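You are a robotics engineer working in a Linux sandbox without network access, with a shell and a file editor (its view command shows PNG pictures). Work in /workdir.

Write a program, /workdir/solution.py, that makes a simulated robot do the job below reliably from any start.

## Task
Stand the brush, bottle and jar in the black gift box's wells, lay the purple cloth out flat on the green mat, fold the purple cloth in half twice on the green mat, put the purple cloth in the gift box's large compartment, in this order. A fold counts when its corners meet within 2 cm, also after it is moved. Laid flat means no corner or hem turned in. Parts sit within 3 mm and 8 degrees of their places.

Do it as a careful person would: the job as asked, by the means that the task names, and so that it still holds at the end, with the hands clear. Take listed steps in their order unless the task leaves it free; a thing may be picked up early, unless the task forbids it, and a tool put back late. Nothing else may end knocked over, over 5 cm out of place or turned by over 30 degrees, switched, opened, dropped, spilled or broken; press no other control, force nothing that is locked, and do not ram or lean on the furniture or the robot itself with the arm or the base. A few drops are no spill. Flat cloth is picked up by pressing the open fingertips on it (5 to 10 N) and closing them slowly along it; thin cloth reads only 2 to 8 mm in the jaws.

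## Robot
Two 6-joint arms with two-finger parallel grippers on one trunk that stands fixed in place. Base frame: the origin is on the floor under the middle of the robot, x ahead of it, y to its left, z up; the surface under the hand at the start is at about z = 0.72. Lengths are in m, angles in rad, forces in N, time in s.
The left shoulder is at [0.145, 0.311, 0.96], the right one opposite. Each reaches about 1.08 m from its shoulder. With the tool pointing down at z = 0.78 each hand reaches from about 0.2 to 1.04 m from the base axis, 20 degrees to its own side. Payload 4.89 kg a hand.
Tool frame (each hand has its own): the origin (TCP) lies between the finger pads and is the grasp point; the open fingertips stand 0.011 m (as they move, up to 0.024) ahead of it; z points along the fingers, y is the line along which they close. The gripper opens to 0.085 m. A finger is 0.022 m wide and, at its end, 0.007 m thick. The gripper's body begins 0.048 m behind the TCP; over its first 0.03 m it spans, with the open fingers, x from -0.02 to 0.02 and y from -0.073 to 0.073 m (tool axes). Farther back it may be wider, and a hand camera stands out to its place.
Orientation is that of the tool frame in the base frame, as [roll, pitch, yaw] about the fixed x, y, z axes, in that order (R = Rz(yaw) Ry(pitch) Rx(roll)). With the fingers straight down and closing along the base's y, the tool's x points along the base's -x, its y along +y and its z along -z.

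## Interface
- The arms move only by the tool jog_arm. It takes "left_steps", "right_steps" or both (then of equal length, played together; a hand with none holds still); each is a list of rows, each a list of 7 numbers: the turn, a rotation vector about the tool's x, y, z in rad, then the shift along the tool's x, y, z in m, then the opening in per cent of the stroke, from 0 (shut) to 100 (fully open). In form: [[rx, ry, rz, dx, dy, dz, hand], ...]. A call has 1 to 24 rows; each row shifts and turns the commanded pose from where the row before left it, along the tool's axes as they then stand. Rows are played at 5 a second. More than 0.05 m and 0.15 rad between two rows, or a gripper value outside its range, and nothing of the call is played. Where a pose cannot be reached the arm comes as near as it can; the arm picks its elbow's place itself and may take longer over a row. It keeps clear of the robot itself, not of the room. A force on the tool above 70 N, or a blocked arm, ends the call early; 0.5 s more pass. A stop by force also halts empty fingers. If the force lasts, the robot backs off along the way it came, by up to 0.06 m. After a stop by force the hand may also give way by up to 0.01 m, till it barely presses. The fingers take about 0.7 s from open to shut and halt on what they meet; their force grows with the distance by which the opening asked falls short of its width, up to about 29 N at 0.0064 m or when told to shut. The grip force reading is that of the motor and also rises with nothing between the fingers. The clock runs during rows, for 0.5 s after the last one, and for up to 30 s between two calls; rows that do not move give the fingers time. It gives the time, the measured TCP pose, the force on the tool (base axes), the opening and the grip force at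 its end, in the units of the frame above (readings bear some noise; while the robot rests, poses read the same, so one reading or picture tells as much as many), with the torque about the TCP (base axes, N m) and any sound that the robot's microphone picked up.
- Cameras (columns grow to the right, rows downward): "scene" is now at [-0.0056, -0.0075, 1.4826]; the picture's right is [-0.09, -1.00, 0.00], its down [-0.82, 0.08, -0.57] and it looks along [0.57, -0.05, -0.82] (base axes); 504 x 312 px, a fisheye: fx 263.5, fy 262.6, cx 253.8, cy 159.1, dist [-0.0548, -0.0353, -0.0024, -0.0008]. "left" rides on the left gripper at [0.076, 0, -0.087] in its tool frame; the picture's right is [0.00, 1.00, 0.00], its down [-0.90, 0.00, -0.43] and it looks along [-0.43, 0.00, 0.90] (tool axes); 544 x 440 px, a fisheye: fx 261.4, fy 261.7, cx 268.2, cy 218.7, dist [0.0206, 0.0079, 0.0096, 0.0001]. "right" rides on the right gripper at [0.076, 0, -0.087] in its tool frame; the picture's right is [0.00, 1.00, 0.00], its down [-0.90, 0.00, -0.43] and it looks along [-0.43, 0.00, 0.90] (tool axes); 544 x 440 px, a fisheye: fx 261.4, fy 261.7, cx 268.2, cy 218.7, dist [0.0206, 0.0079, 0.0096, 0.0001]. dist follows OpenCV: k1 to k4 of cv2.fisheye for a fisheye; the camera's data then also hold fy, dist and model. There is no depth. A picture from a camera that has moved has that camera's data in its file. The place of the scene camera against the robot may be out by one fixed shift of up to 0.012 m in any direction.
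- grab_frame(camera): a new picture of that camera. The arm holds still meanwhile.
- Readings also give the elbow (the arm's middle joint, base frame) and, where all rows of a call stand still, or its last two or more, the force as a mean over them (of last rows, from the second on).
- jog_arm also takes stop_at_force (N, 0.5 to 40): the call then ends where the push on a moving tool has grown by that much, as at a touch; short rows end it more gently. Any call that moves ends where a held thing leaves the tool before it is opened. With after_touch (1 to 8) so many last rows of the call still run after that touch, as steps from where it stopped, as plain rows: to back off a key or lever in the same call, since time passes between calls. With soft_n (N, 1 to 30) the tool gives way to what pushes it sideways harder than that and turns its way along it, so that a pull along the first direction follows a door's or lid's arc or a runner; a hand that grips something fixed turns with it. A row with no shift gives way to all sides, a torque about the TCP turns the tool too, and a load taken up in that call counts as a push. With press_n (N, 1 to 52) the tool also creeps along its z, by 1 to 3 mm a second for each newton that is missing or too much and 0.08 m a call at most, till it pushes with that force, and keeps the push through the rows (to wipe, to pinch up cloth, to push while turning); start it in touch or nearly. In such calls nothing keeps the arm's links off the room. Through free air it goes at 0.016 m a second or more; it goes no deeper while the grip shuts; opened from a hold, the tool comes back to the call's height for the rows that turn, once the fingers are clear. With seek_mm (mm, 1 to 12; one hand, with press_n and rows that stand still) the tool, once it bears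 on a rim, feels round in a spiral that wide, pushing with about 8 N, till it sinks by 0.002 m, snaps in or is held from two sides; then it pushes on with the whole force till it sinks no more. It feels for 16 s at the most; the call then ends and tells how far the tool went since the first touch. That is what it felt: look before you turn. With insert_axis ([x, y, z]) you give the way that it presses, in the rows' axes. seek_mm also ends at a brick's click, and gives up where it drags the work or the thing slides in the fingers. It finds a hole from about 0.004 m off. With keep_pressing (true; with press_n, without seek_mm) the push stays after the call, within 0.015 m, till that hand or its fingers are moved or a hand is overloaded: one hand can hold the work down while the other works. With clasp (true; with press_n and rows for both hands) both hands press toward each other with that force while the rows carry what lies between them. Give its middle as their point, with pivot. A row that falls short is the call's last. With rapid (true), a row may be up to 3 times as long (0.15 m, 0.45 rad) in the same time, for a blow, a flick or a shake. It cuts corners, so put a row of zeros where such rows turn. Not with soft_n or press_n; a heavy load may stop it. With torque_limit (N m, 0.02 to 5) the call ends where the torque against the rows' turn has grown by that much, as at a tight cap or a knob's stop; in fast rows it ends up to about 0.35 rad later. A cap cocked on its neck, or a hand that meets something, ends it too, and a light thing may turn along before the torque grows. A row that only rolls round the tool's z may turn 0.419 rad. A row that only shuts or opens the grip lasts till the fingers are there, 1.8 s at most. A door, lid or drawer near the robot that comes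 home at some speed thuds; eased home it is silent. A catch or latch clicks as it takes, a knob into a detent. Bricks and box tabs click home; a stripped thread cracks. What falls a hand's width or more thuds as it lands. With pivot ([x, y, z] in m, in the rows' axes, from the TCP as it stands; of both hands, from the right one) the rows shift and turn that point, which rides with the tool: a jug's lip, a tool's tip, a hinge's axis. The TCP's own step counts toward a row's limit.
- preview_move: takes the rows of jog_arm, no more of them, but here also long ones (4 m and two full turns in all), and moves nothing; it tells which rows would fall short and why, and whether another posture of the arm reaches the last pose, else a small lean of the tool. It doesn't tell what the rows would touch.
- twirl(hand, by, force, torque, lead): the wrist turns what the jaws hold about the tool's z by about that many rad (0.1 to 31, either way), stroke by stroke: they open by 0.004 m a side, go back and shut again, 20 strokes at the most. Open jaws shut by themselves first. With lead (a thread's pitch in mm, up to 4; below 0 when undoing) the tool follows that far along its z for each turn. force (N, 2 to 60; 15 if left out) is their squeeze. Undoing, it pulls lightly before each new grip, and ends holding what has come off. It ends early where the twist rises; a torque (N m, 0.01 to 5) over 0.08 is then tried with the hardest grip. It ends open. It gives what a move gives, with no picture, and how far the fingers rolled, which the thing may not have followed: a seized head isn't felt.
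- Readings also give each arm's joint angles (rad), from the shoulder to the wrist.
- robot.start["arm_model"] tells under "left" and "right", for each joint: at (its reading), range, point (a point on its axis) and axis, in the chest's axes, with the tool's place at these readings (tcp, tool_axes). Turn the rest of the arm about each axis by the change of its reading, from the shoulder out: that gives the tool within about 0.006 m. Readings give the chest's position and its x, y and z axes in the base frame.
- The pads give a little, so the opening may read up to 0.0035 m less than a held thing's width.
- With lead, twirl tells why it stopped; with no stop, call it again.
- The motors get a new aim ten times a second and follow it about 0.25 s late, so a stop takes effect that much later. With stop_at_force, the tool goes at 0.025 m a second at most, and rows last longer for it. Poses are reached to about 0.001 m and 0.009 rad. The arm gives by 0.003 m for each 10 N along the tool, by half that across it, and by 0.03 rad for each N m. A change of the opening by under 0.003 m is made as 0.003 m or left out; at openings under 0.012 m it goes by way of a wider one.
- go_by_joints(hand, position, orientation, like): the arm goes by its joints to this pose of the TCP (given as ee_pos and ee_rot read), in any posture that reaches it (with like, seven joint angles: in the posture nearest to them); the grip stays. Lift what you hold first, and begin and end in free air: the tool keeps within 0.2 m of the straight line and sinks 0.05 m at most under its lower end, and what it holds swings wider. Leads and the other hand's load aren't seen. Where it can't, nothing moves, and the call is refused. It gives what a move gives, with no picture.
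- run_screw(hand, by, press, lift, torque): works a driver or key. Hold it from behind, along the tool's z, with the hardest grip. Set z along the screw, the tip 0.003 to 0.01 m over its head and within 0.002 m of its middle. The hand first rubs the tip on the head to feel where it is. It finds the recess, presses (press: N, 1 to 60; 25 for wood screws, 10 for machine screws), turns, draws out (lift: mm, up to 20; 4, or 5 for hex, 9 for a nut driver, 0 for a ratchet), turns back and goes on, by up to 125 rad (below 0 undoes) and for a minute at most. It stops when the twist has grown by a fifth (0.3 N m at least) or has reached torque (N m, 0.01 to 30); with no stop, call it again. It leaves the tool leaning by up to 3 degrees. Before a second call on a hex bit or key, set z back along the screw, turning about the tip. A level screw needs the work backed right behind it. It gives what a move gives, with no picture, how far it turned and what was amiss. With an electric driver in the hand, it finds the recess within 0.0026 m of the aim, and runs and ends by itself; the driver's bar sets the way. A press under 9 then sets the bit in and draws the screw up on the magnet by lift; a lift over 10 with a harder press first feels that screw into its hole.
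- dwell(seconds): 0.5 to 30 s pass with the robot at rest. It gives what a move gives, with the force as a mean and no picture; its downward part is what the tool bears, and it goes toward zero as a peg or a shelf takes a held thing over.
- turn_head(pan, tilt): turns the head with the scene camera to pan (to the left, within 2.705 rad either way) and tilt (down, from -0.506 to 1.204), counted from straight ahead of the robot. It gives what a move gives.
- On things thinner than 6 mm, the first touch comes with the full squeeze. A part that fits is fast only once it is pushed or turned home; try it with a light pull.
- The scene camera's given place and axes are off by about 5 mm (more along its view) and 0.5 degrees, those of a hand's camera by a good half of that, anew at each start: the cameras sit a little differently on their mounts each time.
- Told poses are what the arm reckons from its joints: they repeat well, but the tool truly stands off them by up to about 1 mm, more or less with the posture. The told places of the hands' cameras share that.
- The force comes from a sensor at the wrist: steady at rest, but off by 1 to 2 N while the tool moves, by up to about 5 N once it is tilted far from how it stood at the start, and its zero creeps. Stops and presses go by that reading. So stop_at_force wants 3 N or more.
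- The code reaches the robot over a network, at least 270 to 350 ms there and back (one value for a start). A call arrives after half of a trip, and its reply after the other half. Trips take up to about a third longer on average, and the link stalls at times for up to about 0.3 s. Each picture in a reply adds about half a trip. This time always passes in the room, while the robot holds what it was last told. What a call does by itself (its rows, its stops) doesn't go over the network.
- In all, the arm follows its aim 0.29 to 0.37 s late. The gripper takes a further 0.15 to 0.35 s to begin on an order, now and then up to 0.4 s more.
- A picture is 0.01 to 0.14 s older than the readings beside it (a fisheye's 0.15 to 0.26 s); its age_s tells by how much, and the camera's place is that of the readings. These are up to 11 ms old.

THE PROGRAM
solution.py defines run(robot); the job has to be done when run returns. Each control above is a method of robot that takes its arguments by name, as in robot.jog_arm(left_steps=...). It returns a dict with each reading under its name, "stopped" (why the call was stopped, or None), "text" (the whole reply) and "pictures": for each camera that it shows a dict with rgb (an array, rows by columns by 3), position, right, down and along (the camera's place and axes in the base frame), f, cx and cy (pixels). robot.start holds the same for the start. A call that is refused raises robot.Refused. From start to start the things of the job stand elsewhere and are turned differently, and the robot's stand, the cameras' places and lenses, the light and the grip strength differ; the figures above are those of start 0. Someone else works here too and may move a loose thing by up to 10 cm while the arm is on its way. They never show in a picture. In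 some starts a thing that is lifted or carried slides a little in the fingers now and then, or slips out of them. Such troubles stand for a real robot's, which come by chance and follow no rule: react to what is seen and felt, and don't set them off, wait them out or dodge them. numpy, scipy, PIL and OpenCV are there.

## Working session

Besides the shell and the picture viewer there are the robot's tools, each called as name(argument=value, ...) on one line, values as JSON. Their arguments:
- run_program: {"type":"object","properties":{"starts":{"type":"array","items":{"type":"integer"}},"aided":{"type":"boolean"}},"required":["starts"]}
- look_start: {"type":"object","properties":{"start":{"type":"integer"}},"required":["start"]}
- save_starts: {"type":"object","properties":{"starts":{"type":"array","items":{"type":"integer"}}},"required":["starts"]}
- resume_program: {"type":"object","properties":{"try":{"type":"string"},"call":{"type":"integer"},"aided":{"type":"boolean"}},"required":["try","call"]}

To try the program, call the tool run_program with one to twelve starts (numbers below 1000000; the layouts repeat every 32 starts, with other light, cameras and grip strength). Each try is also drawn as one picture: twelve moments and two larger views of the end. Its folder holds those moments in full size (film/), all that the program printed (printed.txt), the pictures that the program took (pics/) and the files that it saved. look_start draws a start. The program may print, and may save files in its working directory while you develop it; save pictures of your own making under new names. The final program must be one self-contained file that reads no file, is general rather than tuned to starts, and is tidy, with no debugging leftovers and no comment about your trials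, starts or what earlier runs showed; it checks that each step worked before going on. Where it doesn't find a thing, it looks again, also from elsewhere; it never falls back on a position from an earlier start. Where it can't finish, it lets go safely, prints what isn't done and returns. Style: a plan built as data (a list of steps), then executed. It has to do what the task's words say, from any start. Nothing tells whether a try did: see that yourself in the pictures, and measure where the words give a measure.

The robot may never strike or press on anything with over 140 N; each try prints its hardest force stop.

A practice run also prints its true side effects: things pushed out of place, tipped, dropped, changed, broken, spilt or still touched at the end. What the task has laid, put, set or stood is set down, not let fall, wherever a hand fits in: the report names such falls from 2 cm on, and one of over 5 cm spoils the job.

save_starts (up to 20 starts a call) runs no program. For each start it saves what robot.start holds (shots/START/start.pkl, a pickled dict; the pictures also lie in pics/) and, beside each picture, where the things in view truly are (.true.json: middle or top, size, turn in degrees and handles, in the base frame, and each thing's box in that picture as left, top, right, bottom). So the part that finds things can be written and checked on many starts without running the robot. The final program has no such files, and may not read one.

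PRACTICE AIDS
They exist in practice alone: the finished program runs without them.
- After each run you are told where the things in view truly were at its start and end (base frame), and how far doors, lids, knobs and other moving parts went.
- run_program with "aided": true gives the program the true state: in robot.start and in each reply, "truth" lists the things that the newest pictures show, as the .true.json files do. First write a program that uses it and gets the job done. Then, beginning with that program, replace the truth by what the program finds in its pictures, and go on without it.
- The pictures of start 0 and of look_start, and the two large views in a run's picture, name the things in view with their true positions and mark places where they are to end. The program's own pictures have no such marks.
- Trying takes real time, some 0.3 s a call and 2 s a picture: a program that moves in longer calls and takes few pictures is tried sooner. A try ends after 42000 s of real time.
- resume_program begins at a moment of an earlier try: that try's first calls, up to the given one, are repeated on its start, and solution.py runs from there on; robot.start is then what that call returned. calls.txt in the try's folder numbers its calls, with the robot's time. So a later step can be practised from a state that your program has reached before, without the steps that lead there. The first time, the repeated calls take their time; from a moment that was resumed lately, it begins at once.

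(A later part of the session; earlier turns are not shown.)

```bash
cd /workdir && cat dev/pinch.py
```

```text
# ---------------------------------------------------------------- hands on the cloth

# The fingers are set down round `place`, `opening` apart along `inward`, and meet `shift` further that way.
# They may be turned off that line by up to `swing`, and are tipped to point inward by `tip`.
Pinch = namedtuple("Pinch", "place inward opening shift swing tip", defaults=[0.0, 0.0, 0.0])

# The fingers bear on the cloth with `press` while they close by `gather`; then they rise by `ease`, and shut.
Nip = namedtuple("Nip", "press gather ease", defaults=[STROKE, 0.0])


def pinch_at(edge, inward, margin, opening, swing=0.7):
    """A pinch whose outer finger starts `margin` inside the cloth's edge, while the inner one stands still."""
    return Pinch(edge + (margin + opening / 2) * inward, inward, opening, opening / 2, swing)


def tipped(turn, lead, tip):
    """A hand's yaw and lean with its fingers tipped to point back from the way `lead`, which lowers the finger ahead."""
    axes = turned(at_height(leftward(lead), 0) * tip) @ frame_of(pose((0, 0), 0, turn[0], turn[1:])).axes
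    q = pose_of(Frame((0, 0, 0), axes))
    return np.append(turn[0] + wrap(q[3] - turn[0]), q[4:])


def trailing(hang, run):
    """A path of (way still to go, height) that sweeps the hem of hanging cloth along for `run`, and lays it out."""
    return [(hang + run + 0.02, hang + 0.03), (hang + run, hang - 0.008),
            (0.9 * hang + 0.25 * run, 0.9 * hang - 0.008), (0.45 * hang, 0.42 * hang)]


class Pincher:
    """Looks at the cloth, pinches it up, carries it and lets it go."""

    def __init__(self, room):
        self.room, self.arms = room, room.arms
        self.seen_at = None

    def holds(self, hand):
        return self.arms.grip[hand] == 0 and self.arms.opening(hand) > 0.0012

    def holding(self):
        return [hand for hand in HANDS if self.holds(hand)]

    def fingertips(self, hand):
        return self.arms.frame(hand)(UP * fingertip(self.arms.opening(hand)))

    def watch(self, hand, xy, height=0.33, turns=(0.0,), z=TABLE + 0.002):
        """The cloth's outline as one hand's camera shows it from above xy, or None."""
        room, arms, views = self.room, self.arms, []
        for turn in sorted(turns, reverse=bool(arms.pose(hand)[3] > arms.azimuth(hand, xy))):
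            yaw = arms.azimuth(hand, xy) + turn
            over = pose(xy + heading(yaw) * (0.066 - 0.12 * height), TABLE + height, yaw)
            room.bring({hand: over}, STROKE, staying=self.holding())
            views.append(arms.look(hand))
        return cloth_outline(views, xy, z=z)

    def find(self, height=0.33, **how):
        """The whole outline of the cloth, which lies free; looked for ever further afield."""
        room, xy = self.room, self.seen_at
        elsewhere = [room.spot(room.middle + out, along) for along in (-0.3, 0.05, 0.4) for out in (0.1, -0.12)]
        if xy is None:
            outline = cloth_outline(room.head_views(), room.mat, 0.8, 0.004)
            xy = elsewhere.pop(0) if outline is None else outline.centre
        for _ in range(10):
            outline = self.watch(room.handiest(xy), xy, height, **how)
            if outline is not None and not outline.cut_off:
                self.seen_at = outline.centre
                return outline
            if outline is not None:
                xy, height = outline.centre, min(height + 0.05, 0.45)
            elif elsewhere:
                xy, height = elsewhere.pop(0), 0.38
        self.seen_at = None
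        raise Trouble("the purple cloth is not in sight")

    def tips_at(self, xy, height, turn, opening):
        """The pose with this yaw and lean that has the fingertips over xy, the lowest of them `height` above the table."""
        axes = frame_of(pose(xy, 0, turn[0], turn[1:])).axes
        rise = np.abs(axes[2, :2]) @ (0.011, opening / 2 + 0.007)
        return np.append(at_height(xy, TABLE + height + rise) - axes[:, 2] * fingertip(opening), turn)

    def leaning(self, hand, xy, height, turn=(0.0, 0.0, 0.0), opening=0.0, line=None):
        """The same, leaning further where the arm needs it: along `line` if a little will do, else outward."""
        outward, steps = unit(xy - self.arms.shoulder[hand][:2]), np.arange(0, 0.9 + 2 * min(height, 0.15), 0.02)[:, None]
        leans = steps * outward if line is None else np.vstack([steps[:40] * line * np.sign(line @ outward), steps * outward])
        for lean in leans:
            q = self.tips_at(xy, height, turn + np.append(0, lean), opening)
            if self.arms.stretch(hand, q) <= 0:
                break
        return q

    def reaching(self, hand, xy, height, turn, opening=0.0, line=None):
        """The same, and higher where the gripper would meet something."""
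        obstacles = self.room.obstacles()
        for extra in np.arange(0, 0.1, 0.004):
            q = self.leaning(hand, xy, height + extra, turn, opening, line)
            if self.arms.clear_of(hand, q, opening, obstacles) > -0.003:
                break
        return q

    def awkward(self, poses, across=np.eye(2)):
        """How ill it suits the arms to have the hands at these poses; only their lean `across` counts."""
        arms, obstacles = self.arms, self.room.obstacles()
        reached = {hand: arms.within_reach(hand, q) for hand, q in poses.items()}
        cost = 20 * max(0.045 - arms.apart(reached), 0) if len(poses) > 1 else 0.0
        for hand, q in reached.items():
            tool = frame_of(q)
            free = arms.clear_of(hand, shifted(q, z=0.02 * abs(tool.axes[2, 1])), 0.04, obstacles)
            nearest = min(q[0], tool(-UP * arms.WRIST_BACK)[0] + 0.03)
            cost += 2 * length(q[4:] @ across) ** 2 + 40 * length(q[:2] - poses[hand][:2]) + 5 * max(arms.twist(hand, poses[hand]) - 2.6, 0) \
                + 8 * max(arms.cramp(hand, q) + 0.02, 0) + 8 * max(0.3 - nearest, 0) + 80 * max(0.01 - free, 0)
        return cost

    def pinch_poses(self, hand, pinch, turn, least):
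        """The ways to set both fingertips down for a pinch that is to be turned later, each with its cost."""
        arms, obstacles, xy = self.arms, self.room.obstacles(), pinch.place
        swings = [swing for swing in (0.0, -0.2, 0.2, -0.4, 0.4, -0.7, 0.7) if abs(swing) <= pinch.swing]
        for swing, side in itertools.product(swings, (-1, 1)):
            yaw = arms.unwound(hand, pose(xy, TABLE, bearing(pinch.inward) + swing + side * np.pi / 2))[3]
            way = heading(yaw) * np.sign(heading(yaw) @ (xy - arms.shoulder[hand][:2]))
            way *= -1 if arms.cramp(hand, pose(xy, TABLE + 0.02)) > 0 else 1
            for lean in way * (way @ least + np.arange(0, 0.9, 0.04)[:, None]):
                q = self.tips_at(xy, self.room.floor(xy), tipped(np.append(yaw, lean), -pinch.inward, pinch.tip), pinch.opening)
                if arms.stretch(hand, shifted(q, z=0.015)) <= -0.004 and arms.cramp(hand, q) <= 0:
                    free = arms.clear_of(hand, q, pinch.opening, obstacles)
                    twist = max(arms.twist(hand, q), arms.twist(hand, shifted(q, yaw=turn)))
                    if free > 0.004 and twist < arms.ROLL - 0.1:
                        yield 2 * abs(swing) + length(lean) + 0.15 * twist + 50 * max(0.01 - free, 0), q
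                    break

    def gap_after(self, pinches, poses):
        """The room between the arms once these pinches are made, and lifted a little."""
        arms, holders = self.arms, {hand: self.arms.pose(hand) for hand in self.holding()}
        if len({**holders, **poses}) < 2:
            return np.inf
        return min(arms.apart({**holders, **{hand: arms.within_reach(hand, shifted(q, pinches[hand].shift * pinches[hand].inward, z))
                                             for hand, q in poses.items()}}) for z in (0.0, 0.12))

    def best_poses(self, pinches, turn=0.0):
        """How awkward the pinches are at the least, and the poses for them; None if they cannot be made.

        Hands that come close lean their wrists apart.
        """
        middle, best = np.mean([pinch.place for pinch in pinches.values()], 0), (np.inf, None)
        for lean in (0.0, 0.15, 0.3)[:2 * len(pinches) - 1]:
            choices = itertools.product(*(self.pinch_poses(hand, pinch, turn, lean * unit(middle - pinch.place)) for hand, pinch in pinches.items()))
            for cost, poses in sorted(((sum(costs), dict(zip(pinches, poses))) for costs, poses in (zip(*each) for each in choices)),
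                                      key=lambda each: each[0])[:40]:
                if cost < best[0]:
                    gap = self.gap_after(pinches, poses)
                    cost += 20 * max(0.03 - gap, 0)
                    if gap > -0.005 and cost < best[0]:
                        best = (cost, poses)
            if best[0] < 0.9 and self.gap_after(pinches, best[1]) > 0.03:
                break
        return best

    def easiest(self, pinches):
        """The pinches shared out among the hands in the least awkward way."""
        shares = [dict(zip(hands, pinches)) for hands in (HANDS, HANDS[::-1])]
        return min(shares, key=lambda share: self.best_poses(share)[0])

    def still_there(self, hand, outline, xy):
        """Whether the hand's camera shows the cloth round xy where the outline has it."""
        view, chart = self.arms.look(hand), Chart(xy, 0.07, 0.005, TABLE + 0.003)
        depth = outline.depth(chart.points[..., :2].reshape(-1, 2)).reshape(chart.size, -1)
        telling = view.shows(chart.points) & (np.abs(depth) > 0.007)
        wrong = ((view.sample(purpleness(view), chart.points) > 0) != (depth > 0))[telling]
        wrong.sum() > 3 and DBG.log("     still there", wrong.sum(), telling.sum())  # dbg
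        return wrong.sum() <= 0.05 * telling.sum() + 3

    def approach(self, poses, openings, outline=None):
        """Bring the fingertips to just above their places; given an outline, see that the cloth has not been moved."""
        arms, obstacles = self.arms, self.room.obstacles()
        heights = {hand: next((z for z in (0.07, 0.1) if arms.clear_of(hand, shifted(q, z=z), STROKE, obstacles) > 0.008), 0.13) for hand, q in poses.items()}
        self.room.bring({hand: shifted(q, z=heights[hand]) for hand, q in poses.items()}, STROKE, staying=self.holding())
        if outline and not all(self.still_there(hand, outline, q[:2]) for hand, q in poses.items()):
            raise Trouble("the purple cloth has been moved")
        arms.set_grips(openings, 1)
        arms.move({hand: [shifted(q, z=0.035), shifted(q, z=0.016)] for hand, q in poses.items()}, rest=2)

    def touch_down(self, hands, force=4):
        """Lower the hands till one of them bears."""
        self.arms.move({hand: [shifted(self.arms.pose(hand), z=-0.035)] for hand in hands}, step=0.008, stop_at_force=force)

    def stroking(self, hand, inward, gaps, shift):
        """Rows that set the fingers to these gaps along the table, and move the hand inward by `shift` of each change."""
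        q, line = self.arms.pose(hand), self.arms.frame(hand).axes[:, 1]
        level = line[:2] * np.sign(line[:2] @ inward)
        return [(shifted(q, level * shift * (gaps[0] - gap), fingertip(gap) - fingertip(gaps[0]) - abs(line[2]) * (gaps[0] - gap) / 2), gap) for gap in gaps]

    def close_fingers(self, pinches, by, rise=0.0, **options):
        """Close the fingers along the cloth till they are nearer `by` so much than they were set down, or shut."""
        spans = {hand: (min(self.arms.opening(hand), pinch.opening), max(pinch.opening - by, 0.0)) for hand, pinch in pinches.items()}
        count = max(int(np.ceil(np.ptp(span) / 0.0055)) for span in spans.values())
        shares = np.concatenate([np.zeros(2 if rise else 4), np.linspace(0, 1, count + 1), np.ones(3)])
        rows = {hand: self.stroking(hand, pinch.inward, np.interp(shares, (0, 1), spans[hand]), pinch.shift / pinch.opening)
                for hand, pinch in pinches.items()}
        return self.arms.play({hand: [(shifted(q, z=rise), gap) for q, gap in rows[hand]] for hand in rows}, **options)

    def nip(self, pinches, how):
        """Press the open fingertips on the cloth, close them along it and lift; returns the hands that missed."""
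        arms = self.arms
        self.touch_down(pinches)
        if how.gather and self.close_fingers(pinches, how.gather, press_n=how.press):
            self.close_fingers(pinches, how.gather, press_n=how.press)
        DBG.log("     press", tuple(how), [(hand, arms.readings[hand + "_force"], arms.readings[hand + "_moment"], round(float(self.fingertips(hand)[2] - TABLE), 4), arms.opening(hand)) for hand in pinches])  # dbg
        if how.ease:
            self.close_fingers(pinches, STROKE, how.ease)
            DBG.log("     shut", [(hand, arms.readings[hand + "_force"], round(float(self.fingertips(hand)[2] - TABLE), 4), arms.opening(hand)) for hand in pinches])  # dbg
        with contextlib.suppress(Slip):
            arms.move({hand: [shifted(arms.pose(hand), z=0.015)] for hand in pinches}, step=0.008, rest=1)
        DBG.log("     nip", [(hand, arms.pose(hand)[3:].round(2).tolist(), arms.opening(hand), arms.squeeze(hand)) for hand in pinches])  # dbg
        return [hand for hand in pinches if not self.holds(hand)]

    def pinch(self, pinches, outline=None, turn=0.0, how=Nip(7)):
        """Take hold of the cloth. With an outline, that is done exactly there; else a hand that misses has a wider try."""
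        arms, poses = self.arms, self.best_poses(pinches, turn)[1]
        if poses is None:
            raise Trouble("there is no room to pinch the purple cloth")
        self.approach(poses, {hand: pinches[hand].opening for hand in poses}, outline)
        missed = self.nip(pinches, how)
        if missed and outline is None:
            wider = {hand: pinches[hand]._replace(opening=pinches[hand].opening + 0.012, shift=pinches[hand].shift * 1.25) for hand in missed}
            arms.set_grips({hand: wider[hand].opening for hand in missed})
            arms.move({hand: [shifted(poses[hand], pinch.shift / 4 * pinch.inward, 0.016)] for hand, pinch in wider.items()}, rest=1)
            missed = self.nip(wider, Nip(how.press + 2))
        elif missed and how.gather:
            self.unpinch({hand: pinch.inward for hand, pinch in pinches.items()}, 0.055, 0.0)
        if missed:
            raise Trouble("the fingers missed the purple cloth")

    def carry(self, legs, **options):
        """Take the hands through legs of {hand: pose}, and see that they still hold the cloth."""
        self.arms.move({hand: [leg[hand] for leg in legs] for hand in legs[0]}, **options)
        if not all(self.holds(hand) for hand in legs[0]):
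            raise Slip("the purple cloth slipped from the fingers")

    def legs(self, ends, turns, lead, path, **how):
        """The poses along a path of (way still to go, height, tip) to `ends`, with each hand's yaw and lean as in `turns`."""
        return [{hand: self.reaching(hand, end - lead * back, height, tipped(turns[hand], lead, sum(tip)), **how)
                 for hand, end in ends.items()} for back, height, *tip in path]

    def draw_out(self, legs):
        self.carry(legs[:1], rest=2)
        self.carry(legs[1:], step=0.025)

    def shake(self, hands):
        arms, swing = self.arms, 0.09 * self.room.out
        arms.play({hand: [(arms.within_reach(hand, shifted(arms.pose(hand), -swing * k)), 0.0) for k in (1, 0, 1, 0, 0)]
                   for hand in hands}, rapid=True)

    def let_go(self, hands, opening=0.045, ahead=(0.0, 0.0), rise=0.0):
        arms = self.arms
        arms.play({hand: [(arms.within_reach(hand, shifted(arms.pose(hand), np.multiply(ahead, share), rise * share)), opening)
                          for share in (0.0, 0.0, 0.25, 0.5, 0.75, 1.0)] for hand in hands})
        arms.move({hand: [arms.pose(hand) - np.append(0.05 * arms.frame(hand).axes[:, 2], np.zeros(3))] for hand in hands}, step=0.02)

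    def unpinch(self, inwards, opening, shift, press=4):
        """Press the fingertips down and open them, the hand moving outward by `shift` of that, which smooths a ridge."""
        arms = self.arms
        self.touch_down(inwards, 3)
        gaps = np.concatenate([[0.0], np.linspace(0.012, opening, 7), [opening]])
        rows = {hand: self.stroking(hand, inward, gaps, shift) for hand, inward in inwards.items()}
        arms.play({hand: [(rows[hand][0][0], arms.grip[hand])] * 2 + rows[hand][1:] for hand in rows}, press_n=press)
        DBG.log("     unpinch", [(hand, np.round(arms.readings[hand + "_force"], 1), round(self.fingertips(hand)[2] - TABLE, 4)) for hand in inwards])  # dbg
        with contextlib.suppress(Slip):
            arms.move({hand: [shifted(arms.pose(hand), z=0.015)] for hand in inwards})
        arms.move({hand: [shifted(arms.pose(hand), z=0.035)] for hand in inwards})
```

```bash
cd /workdir && cat dev/sheet.py dev/dbg.py dev/mk.sh
```

```text
# ---------------------------------------------------------------- seeing the cloth

SIDE = 0.287                 # the cloth's edge

Tip = namedtuple("Tip", "place angle inward")


def purpleness(view):
    red, blue, _ = view.tints()
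    return np.minimum(red + blue - 0.36, 2 * np.minimum(red + 0.03, blue - 0.15))


class Outline:
    """The cloth's outline from above, anticlockwise in even steps."""

    STEP = 0.002

    def __init__(self, points, cut_off):
        closed = np.vstack([points, points[:1]])
        run = np.append(0, np.cumsum(np.linalg.norm(np.diff(closed, axis=0), axis=1)))
        self.points = np.stack([np.interp(np.arange(0, run[-1], self.STEP), run, column) for column in closed.T], 1)
        shape = (self.points * 1000).astype(np.float32)
        if cv2.contourArea(shape, oriented=True) < 0:
            self.points = self.points[::-1]
        moments = cv2.moments(shape)
        self.share = moments["m00"] * 1e-6 / SIDE ** 2
        self.centre = np.array([moments["m10"], moments["m01"]]) / moments["m00"] / 1000
        self.cut_off = cut_off
        self.corners = self._fitted_corners()
        self.sides = np.linalg.norm(np.roll(self.corners, -1, 0) - self.corners, axis=1)
        self.middle = self.corners.mean(0)
        self.outward = np.array([unit(corner - self.middle) for corner in self.corners])
        self.points_out = self.points[(self.points @ self.outward.T).argmax(0)]
        self.gaps = ((self.corners - self.points_out) * self.outward).sum(1)
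        widths = [np.ptp(self.points[(self.points - point) @ way > -0.003] @ leftward(way)) for point, way in zip(self.points_out, self.outward)]
        self.faults = np.maximum(self.gaps, np.subtract(widths, 0.011))      # a corner that is turned in is blunt

    def _fitted_corners(self):
        """Where straight lines through the middle parts of the four sides meet."""
        rough, lines = rectangle_round(self.points), []
        for start, end in zip(rough, np.roll(rough, -1, 0)):
            way, span = unit(end - start), length(end - start)
            along, inward = (self.points - start) @ way, (self.points - start) @ leftward(way)
            on_side = (np.abs(along / span - 0.5) < 0.36) & (inward < 0.03)
            if on_side.sum() < 12:
                return rough
            slope, offset = np.polyfit(along[on_side], inward[on_side], 1)
            normal = leftward(way) - np.clip(slope, -0.3, 0.3) * way
            lines.append((normal, normal @ start + offset))
        return np.array([np.linalg.solve([a[0], b[0]], [a[1], b[1]]) for a, b in zip(lines[-1:] + lines, lines)])

    def halving(self, way):
        """The middles of the two sides that `way` crosses, the second further that way."""
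        middles = (self.corners + np.roll(self.corners, 1, 0)) / 2
        index = np.argmax([unit(each - self.middle) @ way for each in middles])
        return middles[index - 2], middles[index]

    def flaw(self):
        """By how much the outline falls short of the open cloth's: at a corner, along a hem or by being askew."""
        hems = np.linalg.norm(self.points_out - np.roll(self.points_out, 1, 0), axis=1)
        diagonals = np.linalg.norm(self.corners[:2] - self.corners[2:], axis=1)
        return max(self.faults.max(), SIDE - 0.003 - hems.min(), np.ptp(diagonals) / 2 - 0.005, np.ptp(self.sides) - 0.007)

    def beside(self, tip, toward, distance):
        """The edge so far from a tip toward another place, and the way along it."""
        index = np.linalg.norm(self.points - tip, axis=1).argmin()
        steps = np.array([distance - 0.02, distance, distance + 0.02]) / self.STEP
        before, edge, after = min((self.points[(index + (side * steps).astype(int)) % len(self.points)] for side in (1, -1)),
                                  key=lambda points: length(points[2] - toward))
        return edge, unit(after - before)

    def depth(self, points):
        """How far inside the outline each point lies."""
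        shape = (self.points * 1000).astype(np.float32)
        return np.array([cv2.pointPolygonTest(shape, tuple(point * 1000), True) for point in points]) / 1000

    def bends(self):
        """Every point of the outline, with the angle that it makes there."""
        ahead, behind = (np.arctan2(*(np.roll(self.points, shift, 0) - self.points).T[::-1]) for shift in (-12, 12))
        angles = (behind - ahead) % (2 * np.pi)
        return list(map(Tip, self.points, angles, heading(ahead + angles / 2).T))

    def tips(self, bluntest=2.4):
        """The places where the outline comes to a point."""
        bends = self.bends()
        angles = np.array([bend.angle for bend in bends])
        sharpest = ndimage.minimum_filter1d(angles, 18, mode="wrap")
        return [bends[i] for i in np.flatnonzero((angles == sharpest) & (angles < max(bluntest, angles.min() + 0.01)))]

    def shoulders(self, grip):
        """Where cloth that trails from `grip` stands out most to either side of its tail, the wider side first."""
        rays = self.points - grip
        reach = np.linalg.norm(rays, axis=1)
        spread = (reach > 0.65 * reach.max()) * np.arctan2(rays @ leftward(rays[reach.argmax()]), rays @ rays[reach.argmax()])
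        return [self.bends()[i] for i in sorted((spread.argmax(), spread.argmin()), key=lambda i: -abs(spread[i]))]

    def hems(self):
        """Pairs of tips that may be the two ends of one hem, each with how much speaks against that."""
        found = []
        for first, second in itertools.permutations(self.tips(2.5), 2):
            way, span = unit(second.place - first.place), length(second.place - first.place)
            if not 0.72 * SIDE < span < 1.08 * SIDE or leftward(way) @ (self.centre - first.place) < 0:
                continue
            bulge = np.abs(self.depth(np.linspace(first.place, second.place, 12))).max()
            inward = [unit(leftward(way) + way), unit(leftward(way) - way)]
            skew = sum(abs(wrap(bearing(tip.inward) - bearing(ideal))) + 0.5 * abs(tip.angle - 1.65)
                       for tip, ideal in zip((first, second), inward))
            ends = [Tip(tip.place, tip.angle, unit(tip.inward + ideal)) for tip, ideal in zip((first, second), inward)]
            found.append((skew + 25 * bulge + 30 * max(0.0, 0.96 * SIDE - span), ends))
        return found


def cloth_outline(views, near, half=0.4, cell=0.0015, z=TABLE + 0.002):
    """The outline that all the views agree on, or None where they show no cloth."""
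    chart = Chart(near, half, cell, z)
    score = np.min([np.where(view.shows(chart.points), view.sample(purpleness(view), chart.points), np.inf) for view in views], 0)
    unseen = np.isinf(score)
    mask = ndimage.binary_opening(ndimage.binary_closing((score > 0) & ~unseen, iterations=2))
    for points, area in chart.patches(mask)[:1]:
        if area > 0.003:
            columns, rows = chart.cells(points).round().astype(int).T
            cut_off = ndimage.binary_dilation(unseen, iterations=3, border_value=1)[rows, columns].any()
            return Outline(ndimage.gaussian_filter1d(points, 1.0, axis=0, mode="wrap"), bool(cut_off))
    return None

import time, os, pickle, traceback
class _Dbg:
    def __init__(self):
        self.f = open('log.txt', 'w'); self.n = 0; self.arms = None; self.truth = {}; self.t0 = time.time(); self.views = 0
        os.makedirs('d', exist_ok=True)
    def now(self):
        return self.arms.readings['t'] if self.arms else 0
    def log(self, *a):
        with np.printoptions(precision=4, suppress=True, linewidth=200):
            print('%6.1f' % self.now(), *a, file=self.f, flush=True)
    def note(self, r):
        for t in r.get('truth') or []:
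            self.truth[t['name']] = t
    def saw(self, arms, cam, view):
        self.arms = arms; self.note(arms.readings); self.views += 1
        view.id = self.views; view.cam = cam; self.last = view
        pickle.dump(dict(view={k: v for k, v in view.__dict__.items()}, truth=dict(self.truth), readings={k: v for k, v in arms.readings.items() if k not in ('pictures', 'truth', 'text', 'arm_model')}), open('d/v%03d.pkl' % self.views, 'wb'))
    def corners(self):
        t = self.truth.get('purple cloth')
        return None if t is None else np.array(t['own_corners'])
    def cloth(self, tag):
        t = self.truth.get('purple cloth')
        if t:
            c = np.array(t['own_corners'])
            self.log(tag, 'TRUE open', t['lies_open'], 'top', t['top_z'], 'sides', np.linalg.norm(c - np.roll(c, -1, 0), axis=1).round(3), t['own_corners'], {k: v for k, v in t.items() if k not in ('name','centre','corners','own_corners','lies_open','top_z','box')})
    def pic(self, tag, view, centre, half=0.27, marks=(), outline=None, z=0.722, size=360):
        ch = Chart(centre, half, 2 * half / size, z)
        im = view.sample(view.rgb, ch.points).copy()
        P = lambda p: tuple(int(round(x)) for x in ch.cells(p[:2]))
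        if outline is not None:
            for p in outline[::3]: cv2.circle(im, P(p), 0, (255, 255, 255), -1)
        c = self.corners()
        if c is not None:
            for p in c: cv2.circle(im, P(p), 4, (255, 255, 0), 1)
        for p in marks: cv2.drawMarker(im, P(p), (255, 0, 0), cv2.MARKER_CROSS, 9, 1)
        im = np.ascontiguousarray(im.transpose(1, 0, 2)[::-1, ::-1])
        self.save(tag, im)
    def save(self, tag, im):
        self.n += 1
        cv2.imwrite('d/%03d_%s.png' % (self.n, tag), im[..., ::-1])
    NAMES = {'brush': 'velvet brush', 'bottle': 'cleaner bottle', 'jar': 'stylus gel jar'}
    def box(self, box, share):
        t = self.truth.get('black gift box')
        self.log('box', round(share, 2), t and ((box.place - t['centre'] + UP * 0.015) * 1000).round(1), t and round(np.degrees(wrap(bearing(box.axes[:, 0]) - np.radians(t['yaw']))), 1), 'tilt', round(np.degrees(box.tilt()), 1))
    def part(self, tag, part, frame, overlap):
        t = self.truth.get(self.NAMES[part.name])
        self.log(tag, part.name, round(overlap, 2), frame and t and ((frame(UP * part.height / 2) - t['centre']) * 1000).round(1), frame and round(np.degrees(frame.tilt())), t and t['tilt'])
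    def inhand(self, tag, fitter, part, hand, held):
        v = fitter.arms.look(hand); t = self.truth.get(self.NAMES[part.name]); tool = fitter.arms.frame(hand)
        want = tool * held.inverse(); f, o = part_closely(part, [v], want, (3, 1.5, 0.8)); m = UP * part.height / 2
        self.log('  inhand', tag, 'v', v.id, 'true', t and ((t['centre'] - want(m)) @ tool.axes * 1000).round(1), t and t['tilt'], 'seen', ((f(m) - want(m)) @ tool.axes * 1000).round(1), round(o, 2), 'open', fitter.arms.opening(hand))
        self.save(tag + part.name, v.rgb[100:380, 130:410])
    def seat(self, part):
        t, b = self.truth.get(self.NAMES[part.name]), self.truth.get('black gift box')
        if t and b:
            self.log('  TRUE seat', part.name, ((np.array(t['centre']) - b['centre'] + UP * (0.015 - part.height / 2)) @ turned(UP * np.radians(b['yaw'])) * 1000).round(1), 'tilt', t['tilt'], 'box', b['centre'], b['yaw'])
    def state(self, tag, room, outline=None, half=0.22, marks=()):
        """true corners in the table's frame (out, to_box, height), mm"""
        t = self.truth.get('purple cloth')
        if t:
            c = np.array(t['own_corners']); r = np.c_[(c[:, :2] - room.mat) @ room.out, (c[:, :2] - room.mat) @ room.to_box, c[:, 2] - TABLE]
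            self.log(tag, 'v', self.views, 'open', t['lies_open'], 'top', round((t['top_z'] - TABLE) * 1000), 'sides', (np.linalg.norm(c - np.roll(c, -1, 0), axis=1) * 1000).round().astype(int), 'dg', (np.linalg.norm(c[:2] - c[2:], axis=1) * 1000).round().astype(int), (r * 1000).round().astype(int).tolist())
        if outline is not None:
            self.log('     seen', round(outline.share, 2), (outline.sides * 1000).round().astype(int), 'gaps', (outline.gaps * 1000).round().astype(int), (outline.faults * 1000).round().astype(int), 'flaw', round(outline.flaw() * 1000, 1))
            self.pic(tag, self.last, outline.centre, half, marks, None)
    def held(self, tag, arms, hands, way, pic=False):
        """true corners against the fingertips (along way, leftward, up), mm"""
        self.truth.pop('purple cloth', None); v = arms.look(hands[0])
        if self.corners() is None: arms.look('scene')
        c = self.corners()
        if c is None: return
        for h in hands:
            d = c - arms.frame(h)(UP * 0.024); near = np.argsort(np.linalg.norm(d, axis=1))[:2 if len(hands) == 2 else 4]
            self.log('    ', tag, h, 'opening', arms.opening(h), (np.c_[d[near, :2] @ way, d[near, :2] @ leftward(way), d[near, 2]] * 1000).round().astype(int).tolist())
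        if pic: self.save(tag, v.rgb[60:400, 100:440])
    def rel(self, tag, arms, hands, way, pic=False):
        """all true corners against the middle of the fingertips (along way, leftward, up), mm"""
        self.truth.pop('purple cloth', None); v = arms.look(hands[0])
        if self.corners() is None: arms.look('scene')
        c = self.corners()
        if c is None: return
        d = c - np.mean([arms.frame(h)(UP * 0.024) for h in hands], 0)
        self.log('    ', tag, 'v', v.id, [arms.opening(h) for h in hands], (np.c_[d[:, :2] @ way, d[:, :2] @ leftward(way), d[:, 2]] * 1000).round().astype(int).tolist())
        if pic: self.save(tag, v.rgb[20:420, 40:504])
    first = 0.0; packet = False
    def closeup(self, tag, hands, xy, height):
        hands.watch(hands.room.handiest(xy), xy, height, (-1.3, 1.3)); self.log('     closeup', tag, 'v', self.views)
    def folded(self, times, way):
        c = self.corners()
        if c is None: return 0.0
        R = np.c_[way, leftward(way)]
        if times == 1:
            pairs = min(([(0, 1), (3, 2)], [(0, 3), (1, 2)]), key=lambda ps: sum(length(c[a] - c[b]) for a, b in ps))
            self.log('FOLDED1', [(round(length(c[a] - c[b]) * 1000), (np.append((c[a] - c[b])[:2] @ R, (c[a] - c[b])[2]) * 1000).round().astype(int).tolist()) for a, b in pairs])
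            return max(length(c[a] - c[b]) for a, b in pairs)
        else:
            self.log('FOLDED2', round(np.linalg.norm(c[:, None] - c, axis=2).max() * 1000), (np.c_[(c - c.mean(0))[:, :2] @ R, c[:, 2] - TABLE] * 1000).round().astype(int).tolist())
DBG = _Dbg()
START = int(os.getcwd().split('start')[-1]) if 'start' in os.getcwd() else 0

#!/bin/sh
cd /workdir && cat dev/core.py dev/dbg.py dev/things.py dev/sheet.py dev/arms.py dev/room.py dev/parts.py dev/pinch.py dev/cloth.py dev/fold.py dev/plan.py dev/$1.py > solution.py && python -m pyflakes solution.py 2>/dev/null | head; python -c "import ast;ast.parse(open('/workdir/solution.py').read())"
```

```bash
cd /workdir && cat dev/core.py dev/arms.py
```

```text
import contextlib
import copy
import functools
import itertools
from collections import namedtuple

import cv2
import numpy as np
from scipy import ndimage, optimize
from scipy.spatial.transform import Rotation

HANDS = ("left", "right")
OTHER = {"left": "right", "right": "left"}
TABLE = 0.72
UP = np.array([0.0, 0.0, 1.0])


class Trouble(Exception):
    """A step did not work out and has to be taken up again."""


# ---------------------------------------------------------------- geometry

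def unit(v):
    v = np.asarray(v, float)
    return v / (np.linalg.norm(v) + 1e-12)


def length(v):
    return float(np.linalg.norm(v))


def wrap(angle, period=2 * np.pi):
    return (angle + period / 2) % period - period / 2


def heading(angle):
    return np.array([np.cos(angle), np.sin(angle)])


def bearing(v):
    return float(np.arctan2(v[1], v[0]))


def leftward(v):
    return np.array([-v[1], v[0]])


def turned(vector):
    return Rotation.from_rotvec(vector).as_matrix()


def at_height(xy, z):
    xy = np.asarray(xy, float)
    return np.concatenate([xy, np.full(xy.shape[:-1] + (1,), z)], -1)


class Frame:
    """A place with three axes."""

    def __init__(self, place, axes):
        self.place, self.axes = np.asarray(place, float), np.asarray(axes, float)

    def __call__(self, points):
        return np.asarray(points, float) @ self.axes.T + self.place

    def __mul__(self, other):
        return Frame(self(other.place), self.axes @ other.axes)

    def inverse(self):
        return Frame(-self.place @ self.axes, self.axes.T)

    def nudged(self, change):
        """Shifted by the first three numbers and turned by the last three, in the base's axes."""
        return Frame(self.place + change[:3], turned(change[3:]) @ self.axes)

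    def tilt(self):
        return float(np.arccos(np.clip(self.axes[2, 2], -1, 1)))


def pose(xy, z, yaw=0.0, lean=(0.0, 0.0)):
    """A hand's pose: its place, the way its camera faces, and the way its fingers lean off plumb."""
    return np.array([xy[0], xy[1], z, yaw, lean[0], lean[1]], float)


def shifted(q, xy=(0.0, 0.0), z=0.0, yaw=0.0):
    return q + pose(xy, z, yaw)


def frame_of(q):
    return Frame(q[:3], turned([q[5], -q[4], 0.0]) @ turned(UP * q[3]) @ np.diag([-1.0, 1.0, -1.0]))


def pose_of(frame):
    along = frame.axes[:, 2]
    lean = unit(along[:2]) * np.arccos(np.clip(-along[2], -1, 1))
    plumb = turned([-lean[1], lean[0], 0.0]) @ frame.axes
    return pose(frame.place, frame.place[2], bearing(-plumb[:2, 0]), lean)


def refine(misfit, start, steps, rounds, scale=np.inf):
    """Gauss-Newton on misfit(x), which counts less and less beyond `scale`."""
    x = np.array(start, float)
    for _ in range(rounds):
        now = misfit(x)
        slopes = np.stack([misfit(x + step) - now for step in np.diag(steps)], 1)
        weights = 1 / np.sqrt(1 + (now / scale) ** 2)
        change = np.linalg.lstsq(slopes * weights[:, None], -now * weights, rcond=1e-4)[0]
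        x += change / max(1.0, np.abs(change).max() / 12) * steps
        if np.abs(change).max() < 0.1:
            break
    return x


# ---------------------------------------------------------------- cameras

class View:
    """One fisheye picture with its camera's place."""

    WIDEST = 1.35            # the angle off its axis up to which the lens is described
    tinge = (0.0, 0.0)  # dbg

    def __init__(self, picture, opening, tinge):
        self.rgb = np.ascontiguousarray(picture["rgb"])
        self.place = np.array(picture["position"], float)
        self.axes = np.array([picture["right"], picture["down"], picture["along"]], float).T
        self.focal = np.array([picture["f"], picture.get("fy", picture["f"])], float)
        self.middle = np.array([picture["cx"], picture["cy"]], float)
        self.dist = np.array(picture.get("dist", np.zeros(4)), float)
        self.opening, self.tinge = opening, tinge

    def remounted(self, error):
        """The same view from a camera that sits off by `error` (shift and turn in its own axes)."""
        view = copy.copy(self)
        view.place, view.axes = self.place + self.axes @ error[:3], self.axes @ turned(error[3:])
        return view

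    def _bend(self, t):
        k, s = self.dist, t * t
        return t * (1 + s * (k[0] + s * (k[1] + s * (k[2] + s * k[3]))))

    def project(self, points):
        q = (np.asarray(points, float) - self.place) @ self.axes
        r = np.hypot(q[..., 0], q[..., 1]) + 1e-12
        t = np.minimum(np.arctan2(r, q[..., 2]), self.WIDEST)
        return q[..., :2] * (self._bend(t) / r)[..., None] * self.focal + self.middle

    def cast(self, points, z):
        """Where the points appear on the level z."""
        rays = np.asarray(points, float) - self.place
        return (self.place + rays * ((z - self.place[2]) / np.minimum(rays[..., 2:], -1e-3)))[..., :2]

    def sample(self, image, points):
        px = self.project(points).astype(np.float32)
        return cv2.remap(image, px[..., 0], px[..., 1], cv2.INTER_LINEAR)

    def tints(self):
        """The logarithms of red over green, of blue over green, and of the brightness."""
        red, green, blue = np.log(cv2.GaussianBlur(self.rgb.astype(np.float32), (0, 0), 0.7) + 6).transpose(2, 0, 1)
        return red - green - self.tinge[0], blue - green - self.tinge[1], (red + green + blue) / 3

    def shows(self, points):
        """Which of the points lie in the picture, and not behind the camera's own gripper."""
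        rows, columns = self.rgb.shape[:2]
        px = self.project(points)
        across, down = np.moveaxis((px - self.middle) / self.focal, -1, 0)
        seen = (px > 1).all(-1) & (px < (columns - 2, rows - 2)).all(-1) & (np.hypot(across, down) < 1.03)
        if self.opening is not None:
            across, gap = np.abs(across), self.opening / 0.27
            seen &= (down < 0.05 + 0.7 * self.opening) | (across < gap - 0.02) & (down < 0.52) \
                | (across > gap + 0.14 + 1.2 * np.maximum(down - 0.1, 0)) & (down < 0.3)
        return seen


class Chart:
    """A square grid on a level; its columns run along x, its rows along y."""

    def __init__(self, centre, half, cell, z=TABLE):
        self.cell, self.z = cell, z
        self.size = int(round(2 * half / cell))
        self.origin = np.asarray(centre[:2], float) - half
        self.points = at_height(self.place(np.stack(np.meshgrid(*[np.arange(self.size)] * 2), -1)), z)

    def place(self, cells):
        return self.origin + np.asarray(cells, float) * self.cell

    def cells(self, xy):
        return (np.asarray(xy, float) - self.origin) / self.cell

    def patches(self, mask):
        """The outlines of the mask's patches with their areas, largest first."""
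        outlines = cv2.findContours(mask.astype(np.uint8), cv2.RETR_EXTERNAL, cv2.CHAIN_APPROX_NONE)[0]
        found = [(self.place(outline[:, 0]), cv2.contourArea(outline) * self.cell ** 2) for outline in outlines]
        return sorted(found, key=lambda patch: -patch[1])


def rectangle_round(points):
    """The corners of the least rectangle round the points, anticlockwise."""
    corners = cv2.boxPoints(cv2.minAreaRect((points * 1000).astype(np.float32))).astype(float) / 1000
    return corners if leftward(corners[1] - corners[0]) @ (corners[2] - corners[1]) > 0 else corners[::-1]


# ---------------------------------------------------------------- the arms

STROKE = 0.085


def fingertip(opening):
    """How far the fingertips stand ahead of the TCP."""
    return 0.024 - 0.013 * (max(opening - 0.01, 0) / 0.075) ** 2


def gripper_blocks(opening):
    """The gripper with its camera as blocks (low and high corner) in the tool's frame, for y >= 0."""
    tip, gap = fingertip(opening), opening / 2
    return np.array([[(-0.011, gap, tip - 0.038), (0.011, gap + 0.0075, tip)],
                     [(-0.014, gap, tip - 0.045), (0.014, gap + 0.016, tip - 0.026)],
                     [(-0.02, gap, -0.048), (0.02, gap + 0.031, tip - 0.045)],
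                     [(-0.02, 0, -0.078), (0.02, max(gap + 0.031, 0.06), -0.048)],
                     [(-0.042, 0, -0.3), (0.042, 0.046, -0.078)],
                     [(0.04, 0, -0.13), (0.1, 0.025, -0.078)]])


def clearance(q, opening, points):
    """How far a gripper at q keeps from the points, and (but for its fingertips) from the table."""
    blocks, tool = gripper_blocks(opening), frame_of(q)
    middles, halves = blocks.mean(1), (blocks[:, 1] - blocks[:, 0]) / 2
    upward = tool.axes[2] * (1, np.sign(-tool.axes[2, 1]), 1)
    above = (q[2] + middles @ upward - halves @ np.abs(upward))[1:].min() - TABLE
    local = tool.inverse()(points)
    local[:, 1] = np.abs(local[:, 1])
    outside = np.abs(local[:, None] - middles) - halves
    apart = np.linalg.norm(np.maximum(outside, 0), axis=2) + np.minimum(outside.max(2), 0)
    return min(above - 0.01, apart.min(initial=1.0))


class Slip(Trouble):
    """What a hand held has left it."""


class Stuck(Trouble):
    """An arm cannot go where it was to."""


class Arms:
    """Both arms, moved through poses in the base frame."""

    UPPER_ARM, FOREARM = 0.425, 0.3922
    REACH = 0.800            # shoulder to first wrist joint, a little short of a straight elbow
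    FOLDED = 0.195           # the same with the elbow bent as far as it goes
    WRIST_SIDE, WRIST_OUT, WRIST_BACK = 0.1333, 0.0997, 0.242
    ROLL = 2.9

    def __init__(self, robot):
        self.robot = robot
        self.readings = dict(robot.start)
        self.grip = {hand: STROKE for hand in HANDS}
        self.mount = {camera: np.zeros(6) for camera in HANDS + ("scene",)}
        self.tinge = dict.fromkeys(self.mount, (0.0, 0.0))
        chest = np.array(robot.start["chest position"])
        self.shoulder = {hand: chest + robot.start["arm_model"][hand]["point"][0] for hand in HANDS}

    def call(self, control, **arguments):
        try:
            reply = getattr(self.robot, control)(**arguments)
        except self.robot.Refused as refusal:
            raise Trouble(f"{control} was refused: {refusal}") from None
        self.readings.update(reply)
        DBG.note(reply)  # dbg
        return reply

    def look(self, camera):
        picture = self.call("grab_frame", camera=camera)["pictures"][camera]
        view = View(picture, self.opening(camera) if camera in HANDS else None, self.tinge[camera]).remounted(self.mount[camera])
        DBG.saw(self, camera, view)  # dbg
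        return view

    def place(self, hand):
        return np.array(self.readings[hand + "_ee_pos"], float)

    def frame(self, hand):
        return Frame(self.place(hand), Rotation.from_euler("xyz", self.readings[hand + "_ee_rot"]).as_matrix())

    def opening(self, hand):
        return self.readings[hand + "_opening"]

    def squeeze(self, hand):
        return self.readings[hand + "_grasp_force"]

    def pose(self, hand):
        q = pose_of(self.frame(hand))
        roll = self.readings[hand + "_joint angles"][6] * (1 if hand == "left" else -1)
        about = self.posture(hand, q)[0] + roll
        q[3] = about + wrap(q[3] - about)
        return q

    def posture(self, hand, q):
        """The way the arm points with the hand at q, and how far out and up its forearm ends."""
        along = frame_of(q).axes[:, 2]
        wrist = q[:3] - self.WRIST_BACK * along - self.shoulder[hand]
        side = self.WRIST_SIDE * (1 if hand == "left" else -1)
        azimuth = bearing(wrist) + np.arcsin(np.clip(side / length(wrist[:2]), -1, 1))
        joint = wrist - self.WRIST_OUT * unit(np.cross(along, at_height(leftward(heading(azimuth)), 0)))
        return azimuth, np.array([joint[:2] @ heading(azimuth), joint[2]])

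    def stretch(self, hand, q):
        """By how much q is too far for the arm."""
        return length(self.posture(hand, q)[1]) - self.REACH

    def cramp(self, hand, q):
        """By how much q is too near for the arm."""
        return self.FOLDED - length(self.posture(hand, q)[1])

    def links(self, hand, q):
        """Points along the arm, from the shoulder to the wrist, with the hand at q."""
        azimuth, end = self.posture(hand, q)
        span = length(end)
        rise = np.arccos(np.clip((self.UPPER_ARM ** 2 + span ** 2 - self.FOREARM ** 2) / (2 * self.UPPER_ARM * span), -1, 1))
        in_plane = np.linspace(self.UPPER_ARM * heading(bearing(end) + rise), end, 6)
        points = self.shoulder[hand] + in_plane @ np.array([at_height(heading(azimuth), 0), UP])
        aside = at_height(leftward(heading(azimuth)), 0) * self.WRIST_SIDE * (-1 if hand == "left" else 1)
        upper_arm = np.linspace(self.shoulder[hand], points[0], 4) + aside
        return np.vstack([upper_arm, points, points[-1] + aside / 2, points[-1] + aside, frame_of(q)(-UP * self.WRIST_BACK)])

    def clear_of(self, hand, q, opening, points):
        """How far the gripper and the arm keep from the points, with the hand at q."""
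        free = clearance(q, opening, points)
        if length(q[4:]) > 0.4:
            free = min(free, np.linalg.norm(self.links(hand, q)[7:, None] - points, axis=2).min() - 0.075)
        return free

    def apart(self, poses):
        """How much room is left between the two arms with the hands at these poses."""
        gripper = np.array([(0, 0, 0), (0, 0.04, -0.06), (0, -0.04, -0.06), (0.08, 0, -0.1), (0, 0, -0.16)])
        radii = np.append(np.full(13, 0.065), [0.03, 0.04, 0.04, 0.04, 0.055])
        first, second = (np.vstack([self.links(hand, q), frame_of(q)(gripper)]) for hand, q in poses.items())
        return (np.linalg.norm(first[:, None] - second, axis=2) - radii[:, None] - radii).min()

    def azimuth(self, hand, xy):
        return self.posture(hand, pose(xy, TABLE))[0]

    def unwound(self, hand, q, period=2 * np.pi):
        """Of the poses that do the same as q, the one that turns the wrist least."""
        ahead = self.posture(hand, q)[0]
        return shifted(q, yaw=ahead + wrap(q[3] - ahead, period) - q[3])

    def twist(self, hand, q):
        return abs(q[3] - self.posture(hand, q)[0])

    def leaned(self, hand, q, way=None, most=1.2):
        """q, leaning further (outward, or along `way`) just enough to be reached; None if that fails."""
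        way = unit(q[:2] - self.shoulder[hand][:2]) if way is None else way

        def excess(lean):
            return self.stretch(hand, q + pose((0, 0), 0, 0, way * lean))
        if excess(0.0) <= 0:
            return q
        if excess(most) > 0:
            return None
        return q + pose((0, 0), 0, 0, way * optimize.brentq(excess, 0.0, most, xtol=1e-3))

    def drawn_in(self, hand, q):
        """q, drawn toward the shoulder as far as the arm needs to reach it."""
        inward = unit(self.shoulder[hand][:2] - q[:2])
        return next((near for near in (shifted(q, inward * by) for by in np.arange(0, 0.3, 0.01)) if self.stretch(hand, near) <= 0), q)

    def within_reach(self, hand, q):
        """The nearest pose to q that the arm reaches: leaning outward, and drawn in if that is too little."""
        inward = unit(self.shoulder[hand][:2] - q[:2])
        q = q + pose((0, 0), 0, 0, inward * np.clip(self.cramp(hand, q) / self.WRIST_BACK, 0, 0.5))
        most = max(np.interp(q[2] - TABLE, (0.1, 0.18), (0.9, 1.2)) - length(q[4:]), 0.01)
        for step in range(150):
            reached = self.leaned(hand, shifted(q, inward * 0.004 * step), most=most)
            if reached is not None:
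                ahead = self.posture(hand, reached)[0]
                return shifted(reached, yaw=np.clip(q[3], ahead - self.ROLL, ahead + self.ROLL) - q[3])
        return q

    def play(self, paths, **options):
        """Play one (pose, opening) a row for each hand named; returns why it stopped, or None."""
        rows = {hand: [] for hand in paths}
        for hand, path in paths.items():
            before = self.frame(hand)
            for q, opening in path:
                step = before.inverse() * frame_of(q)
                rows[hand].append([*Rotation.from_matrix(step.axes).as_rotvec(), *step.place, 100 * opening / STROKE])
                before = frame_of(q)
        count = len(next(iter(rows.values())))
        for first in range(0, count, 24):
            reply = self.call("jog_arm", **{hand + "_steps": rows[hand][first:first + 24] for hand in rows}, **options)
            for hand in rows:
                self.grip[hand] = paths[hand][min(first + 24, count) - 1][1]
            if reply.get("stopped"):
                "as much as was asked" in reply["stopped"] or DBG.log("stopped", reply["stopped"][:130])  # dbg
                return reply["stopped"]
        return None

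    def paths(self, routes, step=0.045):
        """Each hand's poses, row by row and in step with the other, from where it is through its route."""
        def steps(first, last):
            jumps = last - first
            count = max(np.linalg.norm(jumps[:, :3], axis=1).max() / step, np.linalg.norm(jumps[:, 3:], axis=1).max() / 0.13)
            return np.linspace(first, last, max(int(np.ceil(count - 0.01)), 1) + 1)[1:]

        rows = [np.array([self.pose(hand) for hand in routes])]
        for leg in range(max(len(route) for route in routes.values())):
            for row in steps(rows[-1], np.array([route[min(leg, len(route) - 1)] for route in routes.values()])):
                rows += list(steps(rows[-1], np.array([self.within_reach(hand, q) for hand, q in zip(routes, row)])))
        return dict(zip(routes, map(list, np.swapaxes(rows, 0, 1))))

    def least_gap(self, routes):
        """How near these routes bring the arms to each other, where that is nearer than they are."""
        still, paths = {hand: self.pose(hand) for hand in HANDS}, self.paths(routes)
        gaps = np.array([self.apart({**still, **dict(zip(paths, row))}) for row in zip(*paths.values())])
        return gaps[gaps < gaps[0] - 0.01].min(initial=np.inf)

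    def move(self, routes, grips=None, step=0.045, rest=0, **options):
        """Take each hand named through its list of poses; returns why it stopped, or None."""
        grips, paths = {**self.grip, **(grips or {})}, self.paths(routes, step)
        if self.least_gap(routes) < -0.025:
            raise Stuck("the arms would get in each other's way")
        paths = {hand: path[1:] + [path[-1]] * rest for hand, path in paths.items()}
        stopped = self.play({hand: [(q, grips[hand]) for q in path] for hand, path in paths.items()}, **options)
        if stopped and "left the tool" in stopped:
            raise Slip("it slipped from the fingers")
        shortfall = max(length(self.place(hand) - paths[hand][-1][:3]) for hand in paths)
        if shortfall > 0.006 and not stopped: DBG.log("SHORT", {h: (np.round(self.pose(h), 3), np.round(paths[h][-1], 3)) for h in paths}, self.readings["text"][:200])  # dbg
        if shortfall > 0.02 and "stop_at_force" not in options:
            raise Stuck("an arm was held up on its way")
        return stopped

    def go(self, hand, *route, grip=None, **options):
        return self.move({hand: route}, None if grip is None else {hand: grip}, **options)

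    def set_grips(self, grips, rows=2):
        return self.play({hand: [(self.pose(hand), grip)] * rows for hand, grip in grips.items()})

    def raised(self, hand, z):
        """The hand's pose, lifted to z if it is lower."""
        return shifted(self.pose(hand), z=max(0.0, z - self.place(hand)[2]))
```

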